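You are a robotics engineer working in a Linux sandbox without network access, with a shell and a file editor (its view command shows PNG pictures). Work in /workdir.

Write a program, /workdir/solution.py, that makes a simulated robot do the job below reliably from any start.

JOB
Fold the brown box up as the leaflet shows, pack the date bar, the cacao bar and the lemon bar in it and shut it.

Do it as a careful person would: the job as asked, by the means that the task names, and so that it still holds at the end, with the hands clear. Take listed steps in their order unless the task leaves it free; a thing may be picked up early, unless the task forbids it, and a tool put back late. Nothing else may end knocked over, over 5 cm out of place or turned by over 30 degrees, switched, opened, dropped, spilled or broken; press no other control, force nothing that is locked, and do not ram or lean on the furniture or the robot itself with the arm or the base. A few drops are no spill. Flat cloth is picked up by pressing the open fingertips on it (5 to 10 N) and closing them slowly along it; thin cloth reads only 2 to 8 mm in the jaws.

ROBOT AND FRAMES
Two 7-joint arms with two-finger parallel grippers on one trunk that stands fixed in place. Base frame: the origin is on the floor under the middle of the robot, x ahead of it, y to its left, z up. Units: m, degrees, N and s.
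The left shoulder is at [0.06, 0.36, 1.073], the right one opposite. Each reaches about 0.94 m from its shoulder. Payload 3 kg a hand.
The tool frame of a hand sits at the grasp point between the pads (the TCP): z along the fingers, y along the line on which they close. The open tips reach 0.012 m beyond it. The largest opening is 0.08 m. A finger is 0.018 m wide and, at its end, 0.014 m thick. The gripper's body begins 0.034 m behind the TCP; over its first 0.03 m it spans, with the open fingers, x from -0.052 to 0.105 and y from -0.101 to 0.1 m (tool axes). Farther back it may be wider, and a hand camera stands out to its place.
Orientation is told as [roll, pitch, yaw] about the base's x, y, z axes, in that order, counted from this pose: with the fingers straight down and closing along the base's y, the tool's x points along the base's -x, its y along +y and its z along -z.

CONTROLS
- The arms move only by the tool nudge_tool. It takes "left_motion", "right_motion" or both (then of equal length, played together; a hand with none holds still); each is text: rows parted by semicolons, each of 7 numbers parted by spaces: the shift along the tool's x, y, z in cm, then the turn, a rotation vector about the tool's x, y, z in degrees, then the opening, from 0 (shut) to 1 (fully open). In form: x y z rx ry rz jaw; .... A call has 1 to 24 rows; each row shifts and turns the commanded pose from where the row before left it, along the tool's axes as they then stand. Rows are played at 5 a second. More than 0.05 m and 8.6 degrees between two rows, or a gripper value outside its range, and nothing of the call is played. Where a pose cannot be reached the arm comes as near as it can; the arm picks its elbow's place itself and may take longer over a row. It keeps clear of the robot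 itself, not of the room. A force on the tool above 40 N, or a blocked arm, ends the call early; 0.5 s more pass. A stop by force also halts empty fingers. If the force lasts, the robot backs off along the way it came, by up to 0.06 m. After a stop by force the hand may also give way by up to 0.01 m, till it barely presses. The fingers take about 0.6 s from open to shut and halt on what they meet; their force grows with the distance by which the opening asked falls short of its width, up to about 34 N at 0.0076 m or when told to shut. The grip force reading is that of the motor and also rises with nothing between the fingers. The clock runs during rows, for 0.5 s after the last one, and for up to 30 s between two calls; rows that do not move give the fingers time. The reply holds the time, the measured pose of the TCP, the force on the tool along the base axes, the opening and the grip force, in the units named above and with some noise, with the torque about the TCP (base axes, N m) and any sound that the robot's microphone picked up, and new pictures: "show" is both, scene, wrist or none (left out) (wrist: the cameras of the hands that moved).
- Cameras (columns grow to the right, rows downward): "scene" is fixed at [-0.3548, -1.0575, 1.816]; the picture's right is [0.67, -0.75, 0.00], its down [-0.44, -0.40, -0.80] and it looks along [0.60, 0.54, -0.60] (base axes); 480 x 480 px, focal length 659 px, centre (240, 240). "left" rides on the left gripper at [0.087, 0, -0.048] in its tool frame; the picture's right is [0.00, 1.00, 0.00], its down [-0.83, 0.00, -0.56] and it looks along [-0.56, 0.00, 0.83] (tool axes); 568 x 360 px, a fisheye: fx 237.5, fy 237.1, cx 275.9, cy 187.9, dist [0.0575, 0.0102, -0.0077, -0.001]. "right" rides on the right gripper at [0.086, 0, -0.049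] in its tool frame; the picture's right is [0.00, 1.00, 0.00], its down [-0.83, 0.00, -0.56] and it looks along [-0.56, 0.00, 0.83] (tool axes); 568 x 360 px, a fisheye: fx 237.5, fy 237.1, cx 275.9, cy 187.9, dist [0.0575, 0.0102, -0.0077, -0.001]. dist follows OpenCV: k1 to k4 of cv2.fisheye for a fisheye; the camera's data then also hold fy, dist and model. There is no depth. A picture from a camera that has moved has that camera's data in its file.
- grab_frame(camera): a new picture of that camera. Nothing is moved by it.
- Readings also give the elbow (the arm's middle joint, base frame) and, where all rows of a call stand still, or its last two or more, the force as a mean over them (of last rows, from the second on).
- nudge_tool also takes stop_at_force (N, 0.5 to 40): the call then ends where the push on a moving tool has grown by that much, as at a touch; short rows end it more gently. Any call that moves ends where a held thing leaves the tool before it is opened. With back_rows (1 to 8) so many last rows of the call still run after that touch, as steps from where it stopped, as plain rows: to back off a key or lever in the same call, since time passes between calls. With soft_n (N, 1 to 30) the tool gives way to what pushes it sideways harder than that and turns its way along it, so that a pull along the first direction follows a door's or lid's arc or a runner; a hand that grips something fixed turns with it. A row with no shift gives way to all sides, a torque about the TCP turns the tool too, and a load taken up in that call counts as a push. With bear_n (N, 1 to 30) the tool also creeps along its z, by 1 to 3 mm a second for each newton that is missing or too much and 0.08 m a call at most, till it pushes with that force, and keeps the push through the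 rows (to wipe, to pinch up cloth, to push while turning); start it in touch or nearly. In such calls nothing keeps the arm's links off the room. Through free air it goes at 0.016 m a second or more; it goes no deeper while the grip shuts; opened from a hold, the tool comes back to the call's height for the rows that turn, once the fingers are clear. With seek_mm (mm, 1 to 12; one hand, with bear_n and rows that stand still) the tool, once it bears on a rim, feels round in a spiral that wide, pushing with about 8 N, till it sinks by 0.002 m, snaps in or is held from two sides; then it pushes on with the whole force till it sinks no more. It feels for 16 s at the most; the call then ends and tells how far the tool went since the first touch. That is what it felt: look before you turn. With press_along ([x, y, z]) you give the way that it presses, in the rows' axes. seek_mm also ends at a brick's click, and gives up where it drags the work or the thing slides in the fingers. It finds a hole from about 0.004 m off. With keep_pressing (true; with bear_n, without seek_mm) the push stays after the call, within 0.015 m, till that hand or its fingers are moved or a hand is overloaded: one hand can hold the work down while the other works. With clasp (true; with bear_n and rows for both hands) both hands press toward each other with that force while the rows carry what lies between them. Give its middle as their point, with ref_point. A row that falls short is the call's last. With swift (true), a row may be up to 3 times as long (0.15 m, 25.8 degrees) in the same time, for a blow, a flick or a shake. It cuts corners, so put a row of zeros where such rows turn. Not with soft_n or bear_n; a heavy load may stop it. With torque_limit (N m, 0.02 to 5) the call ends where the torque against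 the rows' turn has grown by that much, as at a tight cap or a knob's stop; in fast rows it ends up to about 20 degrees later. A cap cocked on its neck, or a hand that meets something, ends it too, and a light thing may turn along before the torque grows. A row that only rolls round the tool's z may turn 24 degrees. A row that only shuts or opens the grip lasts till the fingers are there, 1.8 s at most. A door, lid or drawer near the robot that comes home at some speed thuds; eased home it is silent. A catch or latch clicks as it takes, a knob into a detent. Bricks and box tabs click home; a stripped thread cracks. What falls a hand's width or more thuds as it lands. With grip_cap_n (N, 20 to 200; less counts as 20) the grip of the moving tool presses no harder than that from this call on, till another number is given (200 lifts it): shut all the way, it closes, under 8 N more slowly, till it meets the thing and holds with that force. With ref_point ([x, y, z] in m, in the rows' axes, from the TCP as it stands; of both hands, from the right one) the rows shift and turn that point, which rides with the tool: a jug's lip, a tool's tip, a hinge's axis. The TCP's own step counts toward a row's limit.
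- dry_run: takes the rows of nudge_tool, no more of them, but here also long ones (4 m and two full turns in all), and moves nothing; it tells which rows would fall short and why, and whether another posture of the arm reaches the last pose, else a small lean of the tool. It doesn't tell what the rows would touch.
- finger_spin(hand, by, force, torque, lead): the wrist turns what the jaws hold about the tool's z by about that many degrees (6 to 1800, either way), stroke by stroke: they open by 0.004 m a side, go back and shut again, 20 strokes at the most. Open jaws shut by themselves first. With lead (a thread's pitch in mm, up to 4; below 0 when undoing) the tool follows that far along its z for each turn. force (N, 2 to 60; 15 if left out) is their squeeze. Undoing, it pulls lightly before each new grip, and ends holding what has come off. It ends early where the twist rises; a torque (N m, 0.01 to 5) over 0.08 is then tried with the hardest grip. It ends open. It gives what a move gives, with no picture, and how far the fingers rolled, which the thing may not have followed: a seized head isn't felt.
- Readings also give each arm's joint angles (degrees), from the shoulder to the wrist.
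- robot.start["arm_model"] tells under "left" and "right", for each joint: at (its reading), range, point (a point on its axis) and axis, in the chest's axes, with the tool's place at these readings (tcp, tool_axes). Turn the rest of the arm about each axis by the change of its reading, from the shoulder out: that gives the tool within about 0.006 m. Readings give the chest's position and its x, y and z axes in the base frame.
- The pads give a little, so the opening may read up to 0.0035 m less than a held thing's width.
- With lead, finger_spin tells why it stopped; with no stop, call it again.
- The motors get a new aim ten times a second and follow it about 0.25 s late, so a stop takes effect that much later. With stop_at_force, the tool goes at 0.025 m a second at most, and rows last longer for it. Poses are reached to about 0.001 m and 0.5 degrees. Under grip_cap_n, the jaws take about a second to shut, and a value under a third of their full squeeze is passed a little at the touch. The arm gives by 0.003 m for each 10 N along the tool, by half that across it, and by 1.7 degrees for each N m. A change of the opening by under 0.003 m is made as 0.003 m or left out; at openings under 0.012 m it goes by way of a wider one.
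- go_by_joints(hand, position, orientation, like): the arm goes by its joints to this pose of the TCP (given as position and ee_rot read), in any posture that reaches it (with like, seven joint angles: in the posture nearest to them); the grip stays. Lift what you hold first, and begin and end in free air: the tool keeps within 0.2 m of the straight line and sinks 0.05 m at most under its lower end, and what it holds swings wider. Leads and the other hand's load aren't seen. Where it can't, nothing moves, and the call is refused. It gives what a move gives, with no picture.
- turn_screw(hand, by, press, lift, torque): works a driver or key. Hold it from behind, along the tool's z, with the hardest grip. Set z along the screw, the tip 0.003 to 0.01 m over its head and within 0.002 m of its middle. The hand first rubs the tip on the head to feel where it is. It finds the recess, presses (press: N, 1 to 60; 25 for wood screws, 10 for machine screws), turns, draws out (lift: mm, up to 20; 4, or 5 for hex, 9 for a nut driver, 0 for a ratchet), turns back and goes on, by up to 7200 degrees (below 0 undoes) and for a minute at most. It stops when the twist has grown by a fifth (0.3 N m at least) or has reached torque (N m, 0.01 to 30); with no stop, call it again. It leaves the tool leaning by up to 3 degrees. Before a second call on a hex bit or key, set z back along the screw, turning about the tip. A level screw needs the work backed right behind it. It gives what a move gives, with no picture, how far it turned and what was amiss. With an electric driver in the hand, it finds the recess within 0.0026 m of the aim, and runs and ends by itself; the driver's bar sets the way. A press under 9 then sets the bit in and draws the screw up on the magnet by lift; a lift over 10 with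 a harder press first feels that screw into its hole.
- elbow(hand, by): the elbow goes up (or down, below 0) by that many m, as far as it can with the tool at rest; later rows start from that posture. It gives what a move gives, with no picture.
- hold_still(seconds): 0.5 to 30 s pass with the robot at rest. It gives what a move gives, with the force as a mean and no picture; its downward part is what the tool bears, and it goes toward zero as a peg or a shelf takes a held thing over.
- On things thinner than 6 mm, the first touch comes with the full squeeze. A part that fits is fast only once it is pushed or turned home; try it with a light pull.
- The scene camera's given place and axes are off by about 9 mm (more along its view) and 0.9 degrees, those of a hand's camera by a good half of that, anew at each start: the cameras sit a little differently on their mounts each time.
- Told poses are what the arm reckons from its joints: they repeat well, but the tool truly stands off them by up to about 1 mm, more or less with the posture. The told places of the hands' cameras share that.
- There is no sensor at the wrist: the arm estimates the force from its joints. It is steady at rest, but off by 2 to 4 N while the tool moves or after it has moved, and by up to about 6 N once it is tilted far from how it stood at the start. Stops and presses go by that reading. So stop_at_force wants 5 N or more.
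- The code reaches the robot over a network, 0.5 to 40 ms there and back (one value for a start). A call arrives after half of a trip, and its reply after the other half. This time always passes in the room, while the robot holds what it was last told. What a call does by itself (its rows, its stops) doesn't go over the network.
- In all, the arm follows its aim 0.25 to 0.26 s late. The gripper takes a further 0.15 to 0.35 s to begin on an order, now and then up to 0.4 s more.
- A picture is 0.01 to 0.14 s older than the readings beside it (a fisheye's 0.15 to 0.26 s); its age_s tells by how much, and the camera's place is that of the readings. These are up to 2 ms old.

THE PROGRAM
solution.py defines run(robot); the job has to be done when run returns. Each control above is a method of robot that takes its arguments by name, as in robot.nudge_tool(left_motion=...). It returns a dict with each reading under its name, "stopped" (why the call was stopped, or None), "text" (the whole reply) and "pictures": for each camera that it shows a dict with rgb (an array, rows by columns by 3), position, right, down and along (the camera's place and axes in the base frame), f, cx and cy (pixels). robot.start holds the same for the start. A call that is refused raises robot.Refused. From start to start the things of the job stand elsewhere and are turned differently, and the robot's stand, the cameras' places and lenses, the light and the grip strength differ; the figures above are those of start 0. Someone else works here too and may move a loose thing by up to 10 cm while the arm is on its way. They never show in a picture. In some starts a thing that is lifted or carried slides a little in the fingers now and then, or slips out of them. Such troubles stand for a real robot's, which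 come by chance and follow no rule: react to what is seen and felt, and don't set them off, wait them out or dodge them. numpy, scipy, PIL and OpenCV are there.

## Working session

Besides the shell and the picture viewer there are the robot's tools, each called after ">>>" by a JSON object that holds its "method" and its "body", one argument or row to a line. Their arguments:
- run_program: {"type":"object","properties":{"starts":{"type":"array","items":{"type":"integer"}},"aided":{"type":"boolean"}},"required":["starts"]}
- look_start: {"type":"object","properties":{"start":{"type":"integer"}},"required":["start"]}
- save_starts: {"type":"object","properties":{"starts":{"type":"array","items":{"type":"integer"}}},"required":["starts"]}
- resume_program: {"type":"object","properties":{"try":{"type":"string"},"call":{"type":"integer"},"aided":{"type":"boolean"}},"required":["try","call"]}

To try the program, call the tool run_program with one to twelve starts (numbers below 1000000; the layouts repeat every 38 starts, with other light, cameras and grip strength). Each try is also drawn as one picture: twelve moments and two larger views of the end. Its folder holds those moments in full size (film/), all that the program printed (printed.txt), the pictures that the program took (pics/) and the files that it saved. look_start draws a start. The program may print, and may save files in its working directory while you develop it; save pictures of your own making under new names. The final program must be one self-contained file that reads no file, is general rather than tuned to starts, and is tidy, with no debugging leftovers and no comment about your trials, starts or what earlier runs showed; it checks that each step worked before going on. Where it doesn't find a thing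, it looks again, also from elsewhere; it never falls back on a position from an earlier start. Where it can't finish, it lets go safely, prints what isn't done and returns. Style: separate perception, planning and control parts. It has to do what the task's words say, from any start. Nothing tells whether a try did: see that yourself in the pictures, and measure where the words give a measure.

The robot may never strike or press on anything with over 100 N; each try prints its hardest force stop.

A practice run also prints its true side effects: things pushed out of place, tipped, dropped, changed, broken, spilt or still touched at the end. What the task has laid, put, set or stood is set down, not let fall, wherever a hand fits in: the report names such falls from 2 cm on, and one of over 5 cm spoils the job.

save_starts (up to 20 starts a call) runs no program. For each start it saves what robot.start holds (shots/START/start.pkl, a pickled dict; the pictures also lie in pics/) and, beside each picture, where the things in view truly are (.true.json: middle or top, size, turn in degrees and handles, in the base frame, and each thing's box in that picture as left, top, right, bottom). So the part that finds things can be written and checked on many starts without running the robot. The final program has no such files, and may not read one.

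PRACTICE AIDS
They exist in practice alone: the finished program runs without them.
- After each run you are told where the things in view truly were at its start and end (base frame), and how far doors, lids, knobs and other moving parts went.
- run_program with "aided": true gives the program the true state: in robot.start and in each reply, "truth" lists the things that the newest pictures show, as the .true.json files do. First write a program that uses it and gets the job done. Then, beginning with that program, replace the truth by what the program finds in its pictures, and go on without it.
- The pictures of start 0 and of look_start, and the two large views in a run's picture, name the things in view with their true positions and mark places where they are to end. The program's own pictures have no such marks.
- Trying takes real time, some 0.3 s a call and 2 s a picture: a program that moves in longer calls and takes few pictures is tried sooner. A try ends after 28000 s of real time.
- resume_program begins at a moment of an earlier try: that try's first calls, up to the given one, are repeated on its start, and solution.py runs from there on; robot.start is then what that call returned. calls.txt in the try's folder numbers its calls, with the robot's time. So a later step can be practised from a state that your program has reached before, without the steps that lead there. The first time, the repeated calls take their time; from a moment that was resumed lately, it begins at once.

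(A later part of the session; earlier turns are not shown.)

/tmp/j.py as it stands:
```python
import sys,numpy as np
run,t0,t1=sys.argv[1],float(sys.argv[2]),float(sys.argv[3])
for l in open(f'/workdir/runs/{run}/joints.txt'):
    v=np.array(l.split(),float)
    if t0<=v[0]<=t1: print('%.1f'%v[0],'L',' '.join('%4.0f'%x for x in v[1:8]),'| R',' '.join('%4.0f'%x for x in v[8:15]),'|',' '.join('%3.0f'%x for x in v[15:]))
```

View /workdir/dev/v/a.png

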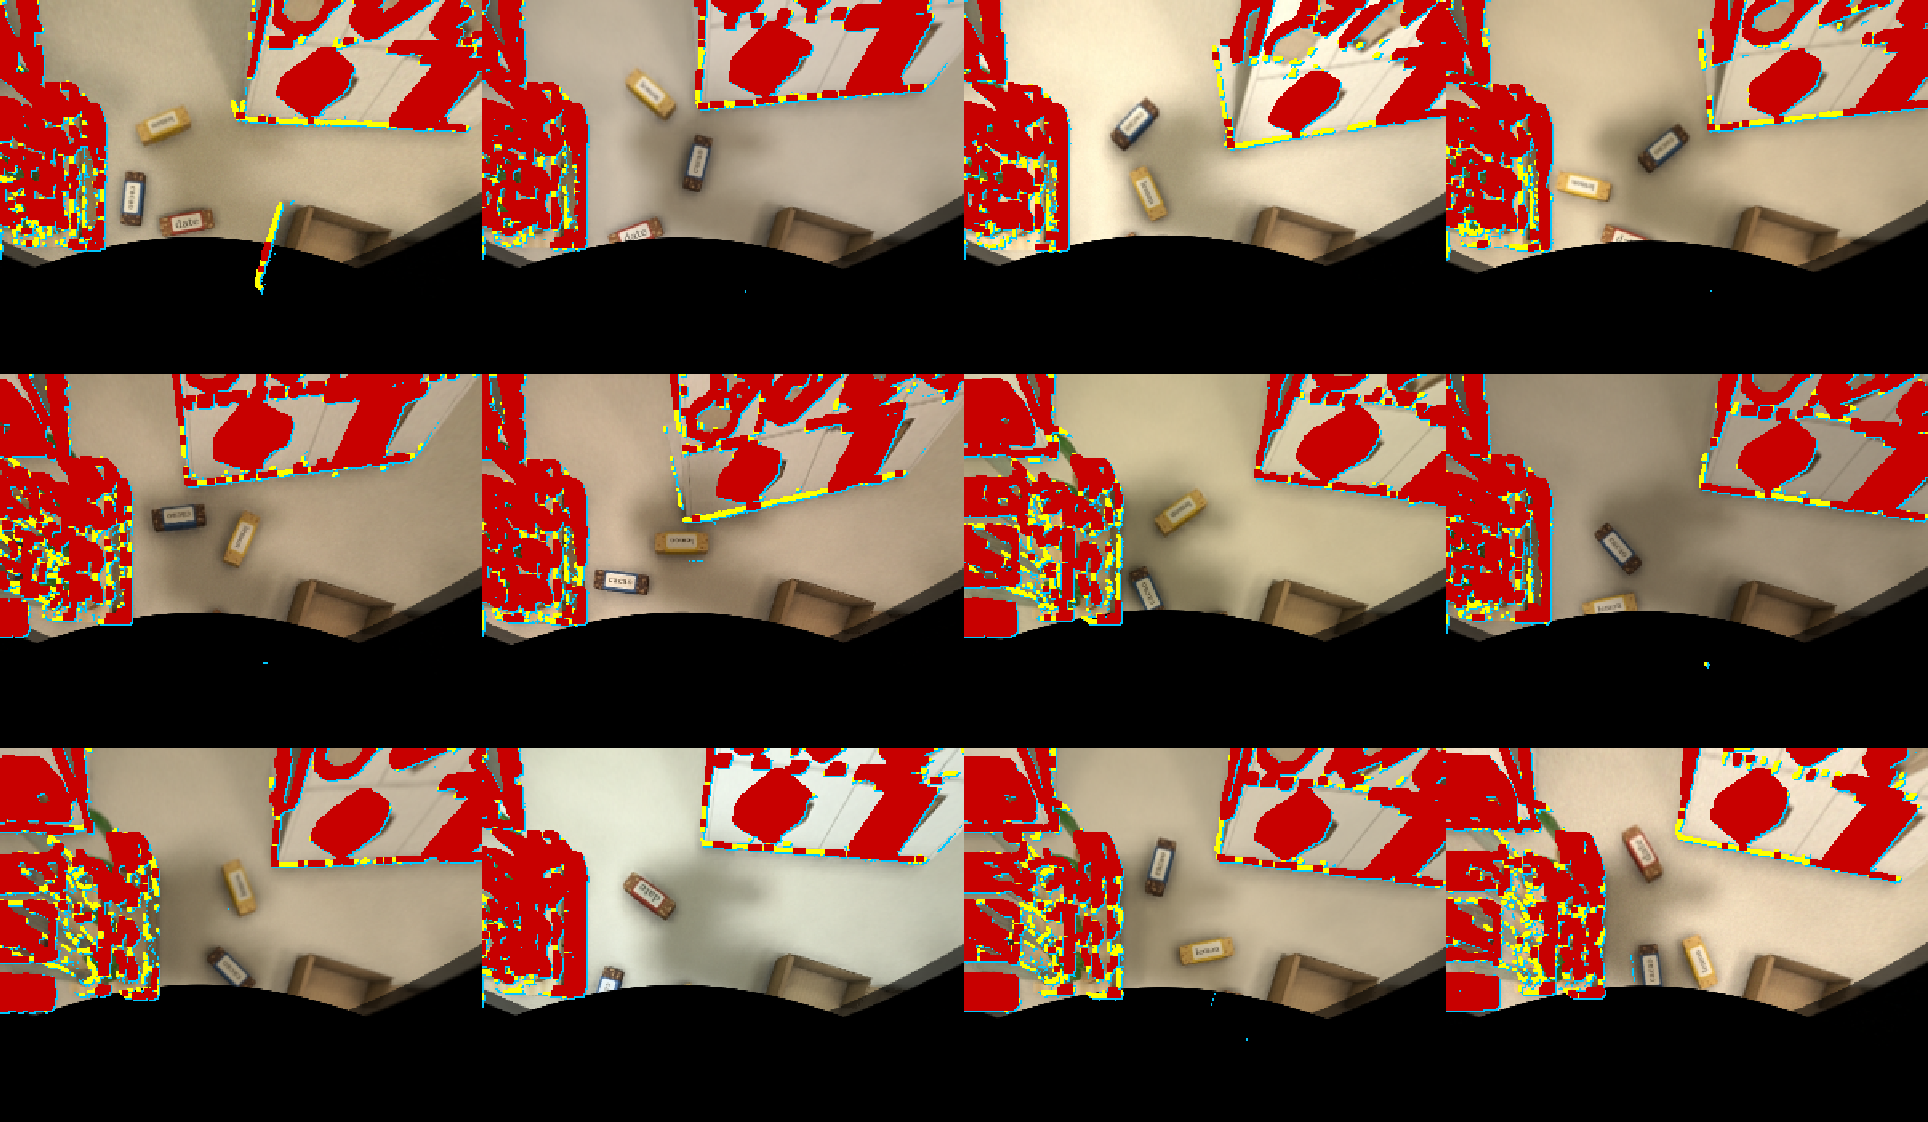

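```bash
cd /workdir/runs/046_start127; awk '/^== 5/,/^== 6/' log.txt | cut -c1-220; ls; ls pics | wc -l
```

```text
== 5 rolling the front wall over the ears t 336.2
gripped   t 343.8 | l e(0.2 -0.3 -0.3) F(-0.8 0.1 1.1) w0.0 g20 | r e(0.3 -0.9 0.7) F(1.1 0.9 5.9) w2.8 g26
carried   t 347.6 | l e(0.2 -0.1 -0.4) F(-1.3 1.0 1.4) w0.0 g20 | r e(0.1 -0.1 0.8) F(-1.4 -0.5 4.8) w2.8 g26
    LOOK t 355 (630.3, -198.7, 164.8 deg) err(1.3 0.3 -0.2) lfe=92/94/101
      . GOAL roll (629.0, -199.4, 165.0 deg) ; areas [0.] ; share 0.88
gripped   t 362.7 | l e(0.2 -0.4 0.0) F(-0.4 1.4 0.9) w0.0 g20 | r e(0.3 0.3 -0.6) F(-3.2 0.1 2.2) w2.8 g26
upright   t 364.3 | l e(0.2 -0.5 0.0) F(0.0 1.6 0.9) w0.0 g20 | r e(0.8 -0.2 2.2) F(-2.3 0.3 8.3) w2.8 g26
lifted    t 370.7 | l e(0.6 0.4 0.4) F(0.4 1.8 1.9) w30.8 g0 | r e(0.9 -0.2 2.2) F(-2.0 -0.1 8.0) w2.8 g26
over      t 372.8 | l e(3.4 3.6 4.8) F(1.1 6.1 9.4) w30.4 g0 | r e(0.8 -1.5 2.4) F(-2.5 -2.8 8.2) w2.8 g26
freed     t 376.2 | l e(2.0 0.5 4.4) F(1.1 0.8 8.2) w31.2 g1 | r e(-0.4 -0.3 -1.0) F(-1.1 0.7 2.1) w29.6 g0
gripped   t 381.7 | l e(0.9 -0.9 5.1) F(-1.1 -1.1 9.7) w31.8 g2 | r e(0.8 -0.4 -1.2) F(1.0 -1.4 3.2) w3.2 g26
upright   t 383.4 | l e(-0.0 -0.9 3.9) F(-2.2 -1.0 8.7) w31.6 g2 | r e(0.9 -1.2 -0.0) F(4.6 -0.5 4.8) w2.8 g26
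over      t 384.2 | l e(-0.0 -1.8 5.6) F(-4.7 -1.0 9.5) w32.0 g3 | r e(0.9 -1.2 -0.0) F(4.7 -0.3 4.9) w2.8 g26
freed     t 386.7 | l e(0.1 -1.7 5.4) F(-4.1 -1.0 9.1) w31.8 g2 | r e(-0.6 -1.0 -1.2) F(0.2 -0.9 2.8) w29.6 g0
gripped   t 392.0 | l e(0.5 -1.1 5.2) F(-2.5 -0.6 8.7) w31.8 g2 | r e(0.0 0.3 0.0) F(2.8 -0.7 4.2) w2.8 g26
upright   t 392.9 | l e(0.5 -0.8 4.5) F(-1.2 -1.3 6.2) w31.6 g2 | r e(-0.1 -0.1 2.1) F(-1.9 -2.8 9.2) w2.8 g26
freed     t 395.5 | l e(0.6 -0.6 4.1) F(-1.5 -0.8 6.3) w31.6 g2 | r e(-0.4 -0.3 -0.6) F(0.8 -0.2 2.6) w29.6 g0
  > stopped in row 7 (left hand): the force on the tool passed its limit at 46 N (the readings are from after the stop); the commanded pose is now the measured one
  > HALT stopped in row 7 (left hand): the force on the tool passed its limit at 46 N (the readings are from after the stop); the commanded pose is now the measured one
    LOOK t 416 (620.1, -249.8, 162.4 deg) err(1.1 0.2 0.4) lfe=92/96/99
      . areas [   0. 8754.  467. -838.] ; share 0.96
    LOOK t 419 (620.1, -249.6, 162.4 deg) err(1.1 0.4 0.4) lfe=92/95/99
      . areas [    0. 10889.  3197.  2516.] ; share 0.96
gripped   t 426.9 | l e(-0.1 -0.5 0.0) F(-1.6 -0.7 0.6) w31.0 g0 | r e(-0.3 -0.0 0.6) F(1.6 -1.3 5.8) w2.8 g26
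carried   t 428.4 | l e(-0.1 -0.5 0.1) F(-1.4 -0.6 0.8) w31.0 g0 | r e(-0.6 -0.0 0.4) F(-0.9 -0.6 4.6) w2.8 g26
    LOOK t 436 (629.7, -199.5, 164.8 deg) err(0.7 0.5 -0.2) lfe=92/95/99
      . GOAL roll (629.0, -199.4, 165.0 deg) ; areas [0.] ; share 0.95
gripped   t 444.3 | l e(0.2 -0.5 -0.1) F(-1.5 -0.2 0.5) w31.0 g0 | r e(0.1 -0.5 0.0) F(-0.8 1.1 3.6) w2.8 g26
upright   t 445.9 | l e(0.0 -0.4 0.0) F(0.1 0.5 0.9) w31.0 g0 | r e(-1.0 0.3 3.2) F(-3.2 -0.5 11.2) w2.8 g26
lifted    t 452.5 | l e(0.7 -0.4 0.7) F(-0.1 0.0 2.3) w31.2 g0 | r e(0.6 -0.7 3.1) F(-0.6 -0.2 11.1) w2.8 g26
over      t 454.5 | l e(1.4 0.3 3.5) F(0.7 4.8 5.5) w30.8 g0 | r e(0.4 -1.6 3.0) F(-0.5 -2.0 11.2) w2.8 g26
  > right hand out of reach, approached as far as the arm can: row 6 (row 6: joint 5, 6 at its end (1 is at the shoulder); short by 0.019 m and 1.0 degrees)
  > HALT a pose is out of reach
  > right hand out of reach, approached as far as the arm can: row 2 (row 2: joint 5, 6 at its end (1 is at the shoulder); short by 0.014 m and 1.0 degrees)
  > right hand out of reach, approached as far as the arm can: row 1 (row 1: joint 5, 6 at its end (1 is at the shoulder); short by 0.01 m and 0.0 degrees)
    LOOK t 477 (621.9, -232.3, 163.6 deg) err(0.9 -0.3 -0.4) lfe=92/95/102
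      . UNWOUND right [-11.0, -2.5, -17.9, 132.7, -1.2, 49.7, -28.0] ; areas [   0. 9902. 1899.  900.] ; share 0.96
gripped   t 484.9 | l e(0.5 -0.8 0.4) F(-0.8 0.1 -0.3) w31.0 g0 | r e(-0.0 -0.1 0.4) F(-0.8 0.5 5.4) w2.8 g26
carried   t 486.2 | l e(0.5 -0.8 0.4) F(-0.7 0.4 -0.4) w31.0 g0 | r e(-0.2 -0.3 0.5) F(-0.6 -0.6 6.2) w2.8 g26
    LOOK t 494 (630.0, -198.9, 165.1 deg) err(1.0 0.1 0.1) lfe=92/94/102
      . GOAL roll (629.0, -199.4, 165.0 deg) ; areas [0.] ; share 0.95
gripped   t 501.8 | l e(0.7 -0.8 0.2) F(-0.2 -0.3 0.7) w31.0 g0 | r e(-0.0 -0.8 -0.6) F(-2.2 1.2 2.2) w2.8 g26
upright   t 503.3 | l e(0.6 -0.7 0.2) F(-0.2 -0.2 0.9) w31.0 g0 | r e(0.8 -0.4 2.7) F(-0.7 2.4 9.0) w2.8 g26
lifted    t 509.9 | l e(0.2 0.2 -0.2) F(0.4 -0.1 1.3) w31.0 g0 | r e(0.3 -0.7 2.7) F(-2.2 2.0 10.9) w2.8 g26
over      t 511.9 | l e(2.4 1.7 3.2) F(0.1 3.4 6.3) w30.8 g0 | r e(0.3 -1.6 2.6) F(-2.3 0.7 9.5) w2.8 g26
freed     t 514.9 | l e(1.3 -0.6 2.8) F(-0.5 0.3 6.1) w31.2 g1 | r e(-0.3 -0.8 -0.2) F(0.7 0.1 1.7) w29.6 g0
gripped   t 520.7 | l e(1.5 -0.3 4.9) F(-0.9 1.2 9.3) w31.6 g2 | r e(0.6 -1.7 -1.7) F(2.6 0.6 4.3) w3.4 g26
upright   t 522.4 | l e(-0.0 -1.2 2.5) F(-1.1 -0.1 5.5) w31.4 g1 | r e(0.1 -1.7 -0.3) F(1.8 -2.4 3.2) w2.8 g26
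over      t 523.1 | l e(0.4 -1.2 3.4) F(-1.5 -1.7 6.2) w31.6 g1 | r e(0.4 -1.3 -0.3) F(2.1 -2.3 3.4) w2.8 g26
freed     t 525.3 | l e(0.5 -1.3 3.2) F(-1.6 -1.5 5.5) w31.4 g1 | r e(-0.5 -1.4 -1.5) F(-0.9 0.6 1.2) w29.6 g0
gripped   t 530.7 | l e(0.8 -1.5 4.3) F(-3.3 -0.4 8.6) w31.6 g1 | r e(-0.4 -0.5 0.2) F(1.9 -0.3 3.9) w2.8 g26
upright   t 531.7 | l e(0.9 -1.4 3.1) F(0.6 -2.0 5.5) w31.6 g2 | r e(-0.6 -0.7 2.4) F(-3.3 -1.8 10.1) w2.8 g26
freed     t 534.4 | l e(0.8 -1.3 3.0) F(0.6 -1.7 5.3) w31.4 g1 | r e(0.1 -1.3 -0.0) F(-0.9 0.6 0.6) w29.6 g0
  > stopped in row 8 (left hand): the force on the tool passed its limit at 41 N (the readings are from after the stop); the commanded pose is now the measured one
  > HALT stopped in row 8 (left hand): the force on the tool passed its limit at 41 N (the readings are from after the stop); the commanded pose is now the measured one
    LOOK t 556 (621.2, -238.6, 163.7 deg) err(1.2 0.4 -0.3) rfe=92/89/87 fw=52/58/53 iw=2/4/16
      . areas [    0.  2951. -4675. -5834.] ; share 0.96
    LOOK t 558 (619.8, -238.6, 163.7 deg) err(-0.2 0.4 -0.3) fw=52/58/None wt=49/53/51 iw=2/6/16
      . areas [    0.  2935. -4047. -4454.] ; share 0.96
gripped   t 565.8 | l e(-0.3 -0.3 0.1) F(0.0 0.9 0.7) w31.0 g0 | r e(0.1 0.7 0.4) F(0.6 1.0 4.9) w2.8 g26
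carried   t 567.1 | l e(-0.3 -0.3 0.1) F(0.0 0.9 0.8) w31.0 g0 | r e(-0.3 -0.4 0.2) F(0.1 -3.3 7.2) w2.8 g26
    LOOK t 574 (629.3, -200.0, 164.6 deg) err(1.3 1.0 -0.4) fw=52/58/None iw=2/6/16
      . GOAL roll (629.0, -199.4, 165.0 deg) ; areas [0.] ; share 0.94
gripped   t 582.3 | l e(-0.2 -0.3 0.1) F(-1.1 0.2 -0.4) w31.0 g0 | r e(-0.7 -1.2 0.0) F(-0.3 0.2 2.5) w2.8 g26
upright   t 583.8 | l e(0.0 0.0 0.3) F(0.5 1.3 -0.1) w31.0 g0 | r e(-0.9 -0.5 3.3) F(-2.4 3.2 11.5) w2.8 g26
lifted    t 590.5 | l e(-0.6 0.1 0.4) F(-0.1 -1.0 2.1) w31.0 g0 | r e(0.4 -1.1 3.4) F(-1.4 -0.6 10.9) w2.8 g26
over      t 592.4 | l e(1.4 1.9 3.4) F(-0.5 3.4 5.7) w30.8 g0 | r e(0.0 -1.7 3.3) F(-0.7 0.9 11.0) w2.8 g26
  > right hand out of reach, approached as far as the arm can: row 6 (row 6: joint 5, 6 at its end (1 is at the shoulder); short by 0.019 m and 1.0 degrees)
  > HALT a pose is out of reach
  > right hand out of reach, approached as far as the arm can: row 2 (row 2: joint 5, 6 at its end (1 is at the shoulder); short by 0.014 m and 1.0 degrees)
  > right hand out of reach, approached as far as the arm can: row 1 (row 1: joint 5, 6 at its end (1 is at the shoulder); short by 0.01 m and 0.0 degrees)
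    LOOK t 615 (621.5, -228.0, 163.3 deg) err(0.5 -0.0 0.3) rbe=92/96/92 lfe=92/95/102 fw=52/58/53 iw=2/5/16
      . UNWOUND right [-17.4, -2.5, -11.5, 132.8, -0.7, 49.7, -28.6] ; areas [    0.  2718. -4649. -5522.] ; share 0.95
gripped   t 622.2 | l e(-0.3 -0.6 0.1) F(-1.7 -1.2 0.9) w31.0 g0 | r e(0.2 -0.2 1.0) F(-0.9 -0.8 4.7) w2.8 g26
carried   t 623.4 | l e(-0.3 -0.6 0.2) F(-2.0 -1.4 0.8) w31.0 g0 | r e(-0.3 -0.9 0.8) F(-1.6 -2.2 6.9) w2.8 g26
    LOOK t 631 (630.0, -199.7, 164.8 deg) err(1.0 0.3 -0.2) lfe=92/94/102 fw=52/57/None iw=2/6/16
      . GOAL roll (629.0, -199.4, 165.0 deg) ; areas [0.] ; share 0.92
gripped   t 638.6 | l e(-0.3 -0.6 0.1) F(-0.4 0.1 0.2) w31.0 g0 | r e(-0.4 -0.3 0.0) F(-0.5 -0.4 3.0) w2.8 g26
upright   t 640.2 | l e(-0.4 -0.6 0.2) F(-1.0 0.0 -0.2) w31.0 g0 | r e(0.3 0.1 3.3) F(-2.7 0.4 9.2) w2.8 g26
lifted    t 647.0 | l e(0.2 -0.2 -0.0) F(-0.3 -0.1 0.9) w31.0 g0 | r e(0.4 -0.2 3.2) F(-3.0 0.2 9.0) w2.8 g26
over      t 648.9 | l e(2.9 1.6 3.7) F(1.0 4.4 6.4) w31.0 g0 | r e(0.3 -0.8 3.2) F(-2.0 -1.1 8.2) w2.8 g26
freed     t 651.9 | l e(1.1 -0.9 3.3) F(0.9 -0.7 5.1) w31.6 g2 | r e(-1.1 -1.0 -0.6) F(0.3 -0.7 1.2) w29.6 g0
gripped   t 657.2 | l e(1.7 -0.1 4.8) F(-1.9 2.7 8.0) w31.4 g1 | r e(0.2 -0.7 -0.0) F(1.6 -1.8 4.5) w3.8 g26
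upright   t 658.9 | l e(0.1 -1.1 2.4) F(-2.5 0.2 4.4) w31.4 g1 | r e(-0.0 -0.7 0.9) F(1.4 -0.1 4.1) w2.8 g26
over      t 659.7 | l e(0.5 -1.1 2.9) F(-4.7 -0.3 4.4) w31.4 g1 | r e(-0.0 -0.7 0.9) F(2.7 -0.6 3.9) w2.8 g26
freed     t 661.8 | l e(0.8 -1.2 2.8) F(-3.6 -0.9 3.9) w31.4 g1 | r e(-0.7 -1.0 0.4) F(0.5 0.9 2.1) w29.6 g0
gripped   t 667.4 | l e(0.9 -0.6 3.7) F(-3.8 1.2 6.1) w31.2 g1 | r e(-0.4 -0.2 0.7) F(1.4 0.2 4.2) w2.8 g25
upright   t 668.4 | l e(1.4 -1.3 3.0) F(-1.2 -0.5 4.6) w31.4 g1 | r e(-0.7 -0.2 2.6) F(-4.8 -1.7 8.4) w2.8 g26
freed     t 670.9 | l e(1.4 -1.2 2.7) F(-1.0 -0.5 4.3) w31.2 g1 | r e(-0.7 -0.1 0.1) F(-1.1 -0.7 0.2) w29.6 g0
down      t 676.4 | l e(0.9 -0.8 3.0) F(-1.3 0.5 4.5) w31.6 g2 | r e(-0.6 -0.4 1.1) F(0.4 -0.7 1.6) w29.6 g0
pinched   t 678.9 | l e(1.1 0.2 0.5) F(-0.4 0.7 1.3) w10.0 g16 | r e(-0.7 -0.6 1.0) F(0.5 -0.5 1.6) w29.6 g0
  > heard: click, click
sunk      t 681.0 | l e(3.4 -1.8 13.5) F(-5.1 4.3 21.7) w9.2 g18 | r e(-1.3 -0.4 1.1) F(0.6 -0.4 1.6) w29.6 g0
open      t 683.4 | l e(0.4 -0.5 -0.3) F(-0.8 -0.8 0.9) w30.4 g0 | r e(-0.8 -0.6 0.7) F(0.3 -0.2 1.5) w29.6 g0
seat      t 687.0 | l e(1.1 -2.0 12.9) F(-7.9 4.9 20.9) w0.0 g18 | r e(-1.3 -0.4 1.1) F(0.2 -0.6 1.7) w29.6 g0
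    LOOK t 698 (630.6, -199.9, 165.1 deg) err(0.6 0.1 0.1)
      . areas [     0. -15683. -21486. -21773.] ; share 0.97
== 6 folding the lid's flap and wings t 697.6
calls.txt
film
film.png
joints.txt
log.txt
pics
printed.txt
solution.py
state_0.pkl
state_1.pkl
state_2.pkl
state_3.pkl
state_4.pkl
state_5.pkl
state_6.pkl
78
```

```bash
cd /workdir/runs/046_start128; awk '/^== 5/,/^== 6/' log.txt | cut -c1-220; cd ../040_start50; awk '/^== 5/,/^== 6/' log.txt | cut -c1-220
```

```text
== 5 rolling the front wall over the ears t 305.4
gripped   t 312.9 | l e(0.9 -0.6 -0.1) F(0.2 -0.2 0.8) w0.0 g29 | r e(-0.6 0.5 1.1) F(-1.9 0.4 1.8) w2.4 g37
carried   t 316.1 | l e(0.8 -0.7 -0.1) F(-0.5 0.5 -0.4) w0.0 g28 | r e(-0.5 0.5 1.3) F(-2.1 1.2 6.1) w2.4 g37
    LOOK t 324 (627.6, -186.9, -194.8 deg) err(0.6 1.1 0.2)
      . GOAL roll (628.0, -188.0, 165.0 deg) ; areas [0.] ; share 0.90
gripped   t 331.2 | l e(0.6 -0.7 0.0) F(-0.9 -0.4 -0.4) w0.0 g28 | r e(-0.2 0.3 0.1) F(-0.1 1.2 0.6) w2.4 g37
upright   t 332.8 | l e(0.5 -0.7 0.1) F(-1.6 -0.1 -0.9) w0.0 g28 | r e(1.1 0.2 3.2) F(-0.9 1.1 7.8) w2.4 g37
lifted    t 340.3 | l e(-0.1 0.6 0.6) F(-0.8 4.2 1.9) w30.8 g0 | r e(1.0 0.2 3.2) F(-1.1 0.3 6.4) w2.4 g38
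over      t 342.4 | l e(1.4 2.5 4.3) F(-0.2 8.7 8.5) w30.8 g0 | r e(1.0 -1.0 3.3) F(-2.8 -2.8 8.5) w2.4 g37
freed     t 344.9 | l e(1.0 0.3 3.9) F(-0.7 4.4 8.2) w31.2 g1 | r e(0.1 -0.5 -0.2) F(0.7 3.0 -2.6) w29.6 g0
gripped   t 350.4 | l e(0.6 -0.2 5.7) F(-2.0 3.0 9.7) w31.6 g2 | r e(1.4 -0.2 -0.7) F(4.0 0.3 -2.1) w2.8 g37
upright   t 352.1 | l e(-0.6 -0.4 3.6) F(-2.6 2.5 7.4) w31.2 g2 | r e(1.3 0.0 0.6) F(5.0 -0.3 0.4) w2.4 g37
over      t 352.9 | l e(-0.9 -2.6 5.6) F(0.3 -0.1 9.3) w31.6 g2 | r e(1.0 0.0 0.6) F(4.8 0.0 1.0) w2.4 g38
freed     t 355.2 | l e(-1.1 -2.3 5.2) F(-1.1 1.2 10.0) w31.6 g2 | r e(0.1 0.5 0.2) F(-1.7 2.8 -1.5) w29.6 g0
gripped   t 360.5 | l e(-0.9 -1.4 4.7) F(-1.9 3.7 7.6) w31.2 g2 | r e(0.3 0.1 0.5) F(3.0 2.5 -0.2) w2.4 g37
upright   t 361.4 | l e(-0.2 -1.3 3.3) F(-0.1 2.1 5.3) w31.2 g1 | r e(0.7 0.1 2.4) F(-1.9 -0.5 5.6) w2.4 g37
freed     t 364.4 | l e(-0.4 -1.3 2.6) F(-0.5 2.2 3.8) w31.2 g1 | r e(-0.0 -0.2 0.2) F(-0.9 0.6 -0.4) w29.6 g0
down      t 369.6 | l e(-0.7 -0.4 1.2) F(-2.3 0.9 4.2) w32.0 g4 | r e(1.8 -0.2 -0.2) F(-0.1 -0.4 -1.3) w29.6 g0
pinched   t 373.1 | l e(-0.3 -1.2 -0.5) F(0.2 -0.4 1.5) w9.2 g18 | r e(1.6 -0.3 -0.2) F(0.0 -0.3 -1.0) w29.6 g0
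  > heard: click, click
sunk      t 375.2 | l e(1.6 -2.2 10.9) F(-4.6 4.3 21.1) w9.2 g18 | r e(1.2 -0.2 0.0) F(0.1 -0.2 -1.1) w29.6 g0
open      t 377.5 | l e(-0.3 -0.2 -1.6) F(-0.6 2.7 -0.1) w30.4 g0 | r e(1.7 -0.3 -0.4) F(0.1 0.1 -1.0) w29.6 g0
seat      t 381.2 | l e(-0.4 -2.9 12.2) F(-6.1 6.8 22.3) w0.0 g27 | r e(1.1 -0.2 0.0) F(-0.3 0.5 -0.6) w29.6 g0
    LOOK t 390 (626.4, -189.3, -194.5 deg) err(-0.6 -0.3 0.5)
      . areas [     0. -15063. -21970. -22673.] ; share 0.97
== 6 folding the lid's flap and wings t 390.4
== 5 rolling the front wall over the ears t 294.0
gripped   t 301.3 | l e(0.1 -0.3 0.3) F(-0.2 -0.7 1.1) w0.0 g18 | r e(0.1 0.2 1.1) F(-3.0 1.9 3.4) w2.8 g25
carried   t 304.6 | l e(0.1 -0.4 0.3) F(-0.3 -1.9 0.6) w0.0 g18 | r e(0.0 1.0 1.2) F(-1.7 -0.8 4.2) w2.8 g25
    LOOK t 312 (630.0, -188.4, 164.4 deg) err(1.0 -0.4 -0.6)
      . GOAL roll (629.0, -188.0, 165.0 deg) ; areas [0.] ; share 0.91
gripped   t 319.1 | l e(0.2 -0.4 0.3) F(-1.6 -1.6 -0.1) w0.0 g18 | r e(0.7 -0.5 -0.2) F(-3.0 0.4 1.5) w2.8 g26
upright   t 320.8 | l e(0.1 -0.3 0.3) F(-1.6 -2.2 0.8) w0.0 g18 | r e(1.8 0.1 2.9) F(-1.4 1.1 7.4) w2.8 g25
lifted    t 328.8 | l e(-0.0 1.2 -1.0) F(1.7 1.2 3.0) w31.0 g0 | r e(1.3 -0.3 2.8) F(-2.3 -1.5 8.3) w2.8 g25
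over      t 331.0 | l e(3.9 4.8 4.7) F(-0.6 6.2 10.1) w31.0 g0 | r e(0.8 -2.3 2.7) F(-3.7 -7.1 8.3) w2.8 g26
freed     t 332.9 | l e(2.2 1.2 4.5) F(1.7 2.0 9.2) w31.6 g0 | r e(0.5 0.3 -0.3) F(-0.7 1.0 0.3) w29.8 g0
gripped   t 338.1 | l e(1.5 0.3 5.3) F(0.2 -0.8 11.0) w31.9 g3 | r e(1.1 -1.1 0.3) F(2.8 0.4 0.3) w3.1 g25
upright   t 340.0 | l e(0.1 -0.1 3.7) F(-0.9 -0.8 8.3) w31.9 g2 | r e(1.6 -1.2 1.6) F(1.3 0.3 3.6) w2.8 g25
over      t 340.7 | l e(0.1 -1.1 5.5) F(-2.9 -0.5 10.6) w32.2 g3 | r e(1.5 -1.2 1.6) F(1.6 0.4 3.2) w2.8 g25
freed     t 343.0 | l e(0.1 -1.1 4.2) F(-1.9 -1.3 9.7) w31.9 g2 | r e(-0.1 -1.0 -0.3) F(-1.1 1.2 -0.3) w29.8 g0
gripped   t 348.1 | l e(0.6 -0.3 4.8) F(-2.4 1.3 11.3) w31.9 g2 | r e(1.1 0.0 0.6) F(1.6 0.1 -0.9) w3.1 g25
upright   t 349.0 | l e(0.9 -0.6 3.1) F(-0.7 0.4 8.2) w31.6 g1 | r e(1.3 -0.6 2.7) F(0.0 -1.4 4.0) w2.8 g25
freed     t 351.7 | l e(0.9 -0.7 3.1) F(0.6 -0.3 7.0) w31.6 g2 | r e(0.4 -0.3 -0.2) F(-1.1 0.5 0.2) w29.8 g0
  > stopped in row 6 (left hand): the force on the tool passed its limit at 46 N (the readings are from after the stop); the commanded pose is now the measured one
  > HALT stopped in row 6 (left hand): the force on the tool passed its limit at 46 N (the readings are from after the stop); the commanded pose is now the measured one
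    LOOK t 373 (623.5, -227.6, 161.6 deg) err(0.5 -1.6 -0.4) lfe=92/89/88 wt=49/49/54
      . areas [    0.  7298.  -326. -1201.] ; share 0.96
gripped   t 380.8 | l e(-0.9 0.4 -0.4) F(0.4 -0.5 -1.1) w31.0 g0 | r e(0.4 -0.4 0.6) F(-1.2 -0.1 2.6) w2.8 g25
carried   t 382.1 | l e(-1.0 0.4 -0.4) F(0.2 -0.7 -1.0) w31.0 g0 | r e(-0.3 -1.2 0.2) F(-3.5 -1.9 5.9) w2.8 g25
    LOOK t 390 (630.1, -188.8, 164.5 deg) err(1.1 -0.8 -0.5) lfe=92/90/88 wt=49/49/54
      . GOAL roll (629.0, -188.0, 165.0 deg) ; areas [0.] ; share 0.96
gripped   t 398.1 | l e(-0.7 0.5 -0.5) F(0.6 -1.3 -0.5) w31.0 g0 | r e(-0.5 -0.6 -0.6) F(-2.8 -1.6 0.7) w2.8 g25
upright   t 399.6 | l e(-1.0 0.6 -0.5) F(-0.1 0.3 0.3) w31.0 g0 | r e(-2.1 1.0 2.8) F(-5.2 2.6 9.3) w2.8 g24
lifted    t 406.1 | l e(0.7 0.1 1.0) F(0.8 0.4 2.2) w31.0 g0 | r e(-0.5 -0.5 2.8) F(-3.1 -1.4 8.9) w2.8 g25
over      t 408.1 | l e(3.1 2.4 4.1) F(-0.3 5.8 5.5) w30.7 g0 | r e(-0.9 -1.3 2.9) F(-2.6 -4.4 7.1) w2.8 g25
  > right hand out of reach, approached as far as the arm can: row 6 (row 6: joint 5, 6 at its end (1 is at the shoulder); short by 0.019 m and 1.0 degrees)
  > HALT a pose is out of reach
  > right hand out of reach, approached as far as the arm can: row 2 (row 2: joint 5, 6 at its end (1 is at the shoulder); short by 0.014 m and 1.0 degrees)
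  > right hand out of reach, approached as far as the arm can: row 1 (row 1: joint 5, 6 at its end (1 is at the shoulder); short by 0.01 m and 0.0 degrees)
    LOOK t 430 (620.8, -219.3, 163.0 deg) err(0.8 -1.3 0.0) wt=49/49/54
      . UNWOUND right [-3.6, -7.4, -18.5, 138.1, -2.9, 48.8, -20.0] ; areas [   0. 8188.  774.  -91.] ; share 0.98
gripped   t 438.0 | l e(-0.1 0.6 -0.4) F(-1.3 -0.8 -0.5) w31.0 g0 | r e(0.6 0.3 0.6) F(-2.0 -0.6 3.7) w2.8 g25
carried   t 439.4 | l e(-0.2 0.6 -0.4) F(-1.3 -0.9 -0.6) w31.0 g0 | r e(0.5 -0.6 0.3) F(-2.0 -2.4 4.4) w2.8 g25
    LOOK t 447 (630.3, -189.7, 164.5 deg) err(0.3 -0.7 -0.5) wt=49/49/54
      . GOAL roll (629.0, -188.0, 165.0 deg) ; areas [0.] ; share 0.97
gripped   t 454.7 | l e(-0.1 0.5 -0.4) F(-0.2 -1.4 0.0) w31.0 g0 | r e(-0.4 -0.4 0.1) F(-3.0 0.2 -0.1) w2.8 g26
upright   t 456.2 | l e(-0.2 0.6 -0.4) F(-0.8 -1.9 -0.2) w31.0 g0 | r e(0.7 0.3 3.2) F(-2.0 1.1 6.0) w2.8 g25
lifted    t 463.0 | l e(0.9 -0.5 0.8) F(2.4 0.3 2.0) w31.0 g0 | r e(0.5 0.2 3.1) F(-3.0 0.9 8.0) w2.8 g25
over      t 464.9 | l e(3.5 1.9 5.0) F(2.2 4.8 5.8) w30.7 g0 | r e(0.4 -0.8 3.1) F(-5.3 -2.2 8.4) w2.8 g25
freed     t 468.3 | l e(1.7 -1.3 4.2) F(1.6 0.6 5.3) w31.3 g1 | r e(-0.7 0.2 -0.3) F(-0.7 -0.7 -0.1) w29.8 g0
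gripped   t 473.6 | l e(2.1 -1.2 5.8) F(0.5 1.3 8.0) w31.3 g1 | r e(0.4 0.5 0.6) F(-0.9 -1.0 0.8) w4.0 g25
upright   t 475.3 | l e(0.2 -2.3 3.1) F(-1.2 0.1 4.8) w31.3 g1 | r e(0.3 -0.7 1.0) F(1.3 -2.0 1.9) w2.8 g25
over      t 476.0 | l e(0.4 -2.7 2.9) F(-2.6 -0.5 6.2) w31.6 g2 | r e(0.1 -0.4 1.0) F(0.3 -2.7 2.1) w2.8 g25
freed     t 478.3 | l e(0.7 -2.8 2.9) F(-1.4 -0.2 5.8) w31.3 g1 | r e(-0.1 -0.3 0.4) F(-1.0 0.3 1.1) w29.8 g0
gripped   t 484.0 | l e(0.2 -2.6 4.7) F(-2.5 0.6 7.5) w31.6 g1 | r e(-0.1 0.5 1.1) F(-0.3 0.2 1.5) w3.1 g25
upright   t 484.9 | l e(0.6 -2.5 3.2) F(0.0 -0.1 3.2) w31.3 g1 | r e(-0.1 0.2 2.8) F(-3.8 1.8 5.7) w2.8 g25
freed     t 487.5 | l e(0.5 -2.5 3.1) F(0.5 -0.8 3.4) w31.3 g1 | r e(-0.4 0.2 0.5) F(-2.2 0.3 -1.3) w29.8 g0
down      t 492.7 | l e(0.8 -2.0 1.6) F(-0.7 -3.5 2.5) w31.9 g2 | r e(0.5 0.5 1.8) F(-1.9 0.9 -1.6) w29.8 g0
pinched   t 495.5 | l e(0.8 -1.7 0.5) F(-0.2 -0.5 0.1) w9.3 g16 | r e(0.7 0.4 1.6) F(-1.8 0.9 -1.6) w29.8 g0
sunk      t 497.6 | l e(3.0 -3.2 12.8) F(-5.4 2.9 18.5) w9.3 g17 | r e(0.2 0.5 2.0) F(-1.8 0.9 -1.6) w29.8 g0
  > heard: click, click
open      t 499.9 | l e(1.0 -0.8 0.0) F(0.0 -1.4 -1.6) w30.4 g0 | r e(0.7 0.4 1.6) F(-2.2 0.8 -1.7) w29.8 g0
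seat      t 503.6 | l e(1.5 -3.1 14.1) F(-6.5 3.3 22.8) w0.0 g18 | r e(0.1 0.5 2.3) F(-2.5 0.7 -1.7) w29.8 g0
    LOOK t 513 (632.9, -192.1, 164.4 deg) err(0.9 -1.1 -0.6)
      . areas [     0. -15553. -22028. -22572.] ; share 0.96
== 6 folding the lid's flap and wings t 512.8
```

```bash
cd /workdir/runs/046_start127; grep -nE "39[0-9]\.|40[0-9]\.|53[0-9]\.|54[0-2]\." calls.txt | cut -c1-200 | head -50; ls film; python3 /tmp/j.py 046_start127 360 480 | cut -c1-200 | head -90
```

```text
193:193 392.0 s nudge_tool
194:194 392.9 s nudge_tool
195:195 395.5 s nudge_tool
196:196 398.8 s nudge_tool
197:197 400.7 s nudge_tool
198:198 402.2 s nudge_tool
199:199 403.4 s nudge_tool
200:200 405.5 s nudge_tool
201:201 407.1 s nudge_tool
202:202 407.8 s nudge_tool
203:203 409.1 s nudge_tool
264:264 530.7 s nudge_tool
265:265 531.7 s nudge_tool
266:266 534.4 s nudge_tool
267:267 537.8 s nudge_tool
268:268 539.8 s nudge_tool
269:269 541.4 s nudge_tool
270:270 542.5 s nudge_tool
00_0s.png
01_43s.png
02_67s.png
03_105s.png
04_152s.png
05_216s.png
06_268s.png
07_373s.png
08_517s.png
09_674s.png
10_748s.png
11_852s.png
362.7 L   54    5  -25  136    3   40   26 | R   15   29    2  147   -0  -17  -58 |  -0   1   1  -3   0   2
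364.3 L   54    5  -25  136    3   40   26 | R  -14   30   25  139   -6    9  -61 |   0   2   1  -2   0   8
366.2 L   37   51  -13   79   25   52   -1 | R  -14   30   25  139   -6    9  -61 |   0  -2   1  -3   0  10
367.4 L   36   55  -11   78   26   47   -3 | R  -14   30   25  139   -6    9  -61 |   0   1   0  -2  -0   8
370.7 L   31   56    2   74   41   48  -11 | R  -14   30   25  139   -6    9  -61 |   0   2   2  -2  -0   8
372.8 L   34   61    1   67   38   47   -6 | R  -14   30   25  139   -6    9  -61 |   1   6   9  -2  -3   8
376.2 L   34   62    1   67   38   47   -6 | R  -21   22   33  141   -2   15  -63 |   1   1   8  -1   1   2
378.6 L   35   62    2   67   38   47   -6 | R  -17   55   27   78   -4   68  -69 |  -1  -2   8  -1  -2   3
381.7 L   35   61    2   67   38   47   -6 | R  -17   56   26   83   -5   62  -69 |  -1  -1  10   1  -1   3
383.4 L   35   61    2   67   38   47   -6 | R  -16   45   23  107  -10   28  -64 |  -2  -1   9   5  -0   5
384.2 L   37   62   -2   66   35   47   -2 | R  -16   45   23  107  -10   28  -64 |  -5  -1  10   5  -0   5
386.7 L   37   62   -2   66   35   47   -2 | R  -18   39   26  109   -9   32  -65 |  -4  -1   9   0  -1   3
389.1 L   37   62   -2   66   35   48   -2 | R  -14   21   26  145   -7    6  -57 |  -2  -2   9  -1  -1   4
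392.0 L   37   62   -2   66   35   48   -2 | R   -7   28   19  142  -10    1  -56 |  -2  -1   9   3  -1   4
392.9 L   37   62   -2   66   35   48   -2 | R  -15   30   26  139   -8   10  -59 |  -1  -1   6  -2  -3   9
395.5 L   37   62   -2   66   35   48   -2 | R  -22   22   34  141   -4   15  -62 |  -2  -1   6   1  -0   3
398.8 L   37   62   -2   66   35   48   -2 | R  -56    5   27  135   -3   41 -102 |  -2  -0   6  -1   1   2
400.7 L   48   70  -15   50   18   61   18 | R  -56    5   27  136   -3   41 -102 |  -4   1   9  -1  -0   2
402.2 L   48   70  -16   50   18   61   18 | R  -56    5   27  136   -3   41 -102 |  -2  -0   7  -1  -0   2
403.4 L   48   63  -16   54   17   63   18 | R  -56    5   27  136   -3   41 -102 |  -1   1   0  -1   0   2
405.5 L   47   56  -16   46   14   78   20 | R  -56    5   27  136   -3   41 -102 |  -1  -0   1  -2  -0   2
407.1 L   47   56  -16   46   14   78   20 | R  -56    5   27  136   -3   41 -102 |  -1   0   1  -2  -0   2
407.8 L   47   56  -16   46   14   78   20 | R  -56    5   27  136   -3   41 -102 |  -1   0   1  -1  -0   2
409.1 L   47   56  -16   46   14   78   20 | R  -56   -2   26  133    1   49 -105 |  -1   1   1   0  -1   2
411.5 L   54    4  -25  136    3   40   11 | R  -56   -2   26  133    1   49 -105 |  -1   0  -0   0  -1   3
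412.4 L   54    5  -25  135    3   41   12 | R  -56   -2   26  133    1   49 -105 |  -1   0   0   0  -1   3
415.6 L   54    5  -25  135    3   41   12 | R  -18   35   29   89   -7   80   27 |  -0  -1   1   1  -1   3
416.5 L   54    5  -25  135    3   41   12 | R  -18   35   29   89   -7   81   27 |  -0  -1   1   2  -1   2
417.9 L   54    5  -25  135    3   41   12 | R  -23   31   28   94   -6   79   23 |  -0  -1   1   2   1   3
418.9 L   54    5  -25  135    3   41   12 | R  -23   31   27   94   -6   78   24 |  -1  -1   1   2   1   3
422.6 L   54    5  -25  135    3   41   12 | R  -32   19   44  137  -26   31  -39 |  -1  -1   0   1  -0   4
423.7 L   54    5  -25  135    3   41   12 | R  -27   25   38  136  -33   29  -35 |  -1  -1   1   2   0   4
426.9 L   54    5  -25  135    3   41   12 | R  -21   31   30  134  -40   24  -30 |  -2  -1   1   2  -1   6
428.4 L   54    5  -25  135    3   41   12 | R  -16   34   31  130  -40   27  -28 |  -1  -1   1  -1  -1   5
431.0 L   54    5  -25  135    3   41   12 | R  -21   27   37  132  -34   30  -32 |  -2   0   1  -0  -1   2
434.7 L   54    5  -25  135    3   41   12 | R  -20   35   31   89   -8   81   28 |  -2  -1   0  -1   0   3
435.6 L   54    5  -25  135    3   41   12 | R  -20   35   31   90   -8   80   27 |  -1  -1   1   0  -0   3
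439.7 L   54    5  -25  135    3   41   12 | R   -1   13    7  147  -64   -4   -4 |  -1  -1  -0  -1  -0   2
440.9 L   54    5  -25  135    3   41   12 | R    8   23   -2  134 -110   -6   42 |  -1   0   1   0   0   4
444.3 L   54    5  -25  135    3   41   12 | R   -4   31   10  128 -121   -0   50 |  -2  -0   0  -1   1   4
445.9 L   54    5  -25  135    3   41   12 | R   16   43  -10  104 -146  -33   85 |   0   0   1  -3  -0  11
447.8 L   39   49  -15   79   26   54   -1 | R   16   43  -10  104 -146  -33   85 |  -1   1   1  -2  -1  11
449.2 L   39   56  -14   77   29   48   -4 | R   16   43  -10  104 -146  -33   85 |  -1  -0   1  -2  -3  10
452.5 L   32   58    0   72   42   48  -12 | R   16   43  -10  104 -146  -33   85 |  -0   0   2  -1  -0  11
454.5 L   36   62   -0   67   40   47   -6 | R   15   43  -10  104 -146  -33   85 |   1   5   6  -0  -2  11
457.4 L   36   62   -0   67   40   47   -6 | R    6   39    4  104 -164  -33  101 |  -0   1   6  -0   1   2
459.0 L   36   62   -0   67   40   47   -6 | R    6   39    4  104 -164  -33  101 |   0   1   6   0   1   2
460.5 L   34   54   -1   74   39   49   -7 | R    6   39    4  104 -164  -33  101 |  -1   0   0   0   1   2
462.6 L   34   42   -2   73   35   60    1 | R    6   39    4  104 -164  -33  101 |  -1  -0   0   0   1   2
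464.1 L   34   42   -2   73   35   60    1 | R    6   39    4  104 -164  -33  101 |  -1  -0   0   0   1   2
465.1 L   34   42   -2   73   35   60    1 | R    6   37    4  106 -164  -33  100 |   0  -0   1   0   1   3
465.8 L   34   42   -2   73   35   60    1 | R    6   36    3  106 -164  -33  100 |   0   0   2  -0   1   2
472.5 L   44    4  -15  136    2   40   12 | R  -11   -2  -18  133   -1   50  -28 |   0   1  -0   1  -0   3
473.4 L   44    4  -15  135    2   41   12 | R  -11   -2  -18  133   -1   50  -28 |  -0   1   0   1  -0   3
476.1 L   44    4  -15  135    2   41   12 | R    7   31   -2   90    8   80   17 |  -0   1   1   2   0   3
477.1 L   44    4  -15  135    2   41   12 | R    6   31   -2   89    9   80   16 |  -1   0   1   2   1   4
```

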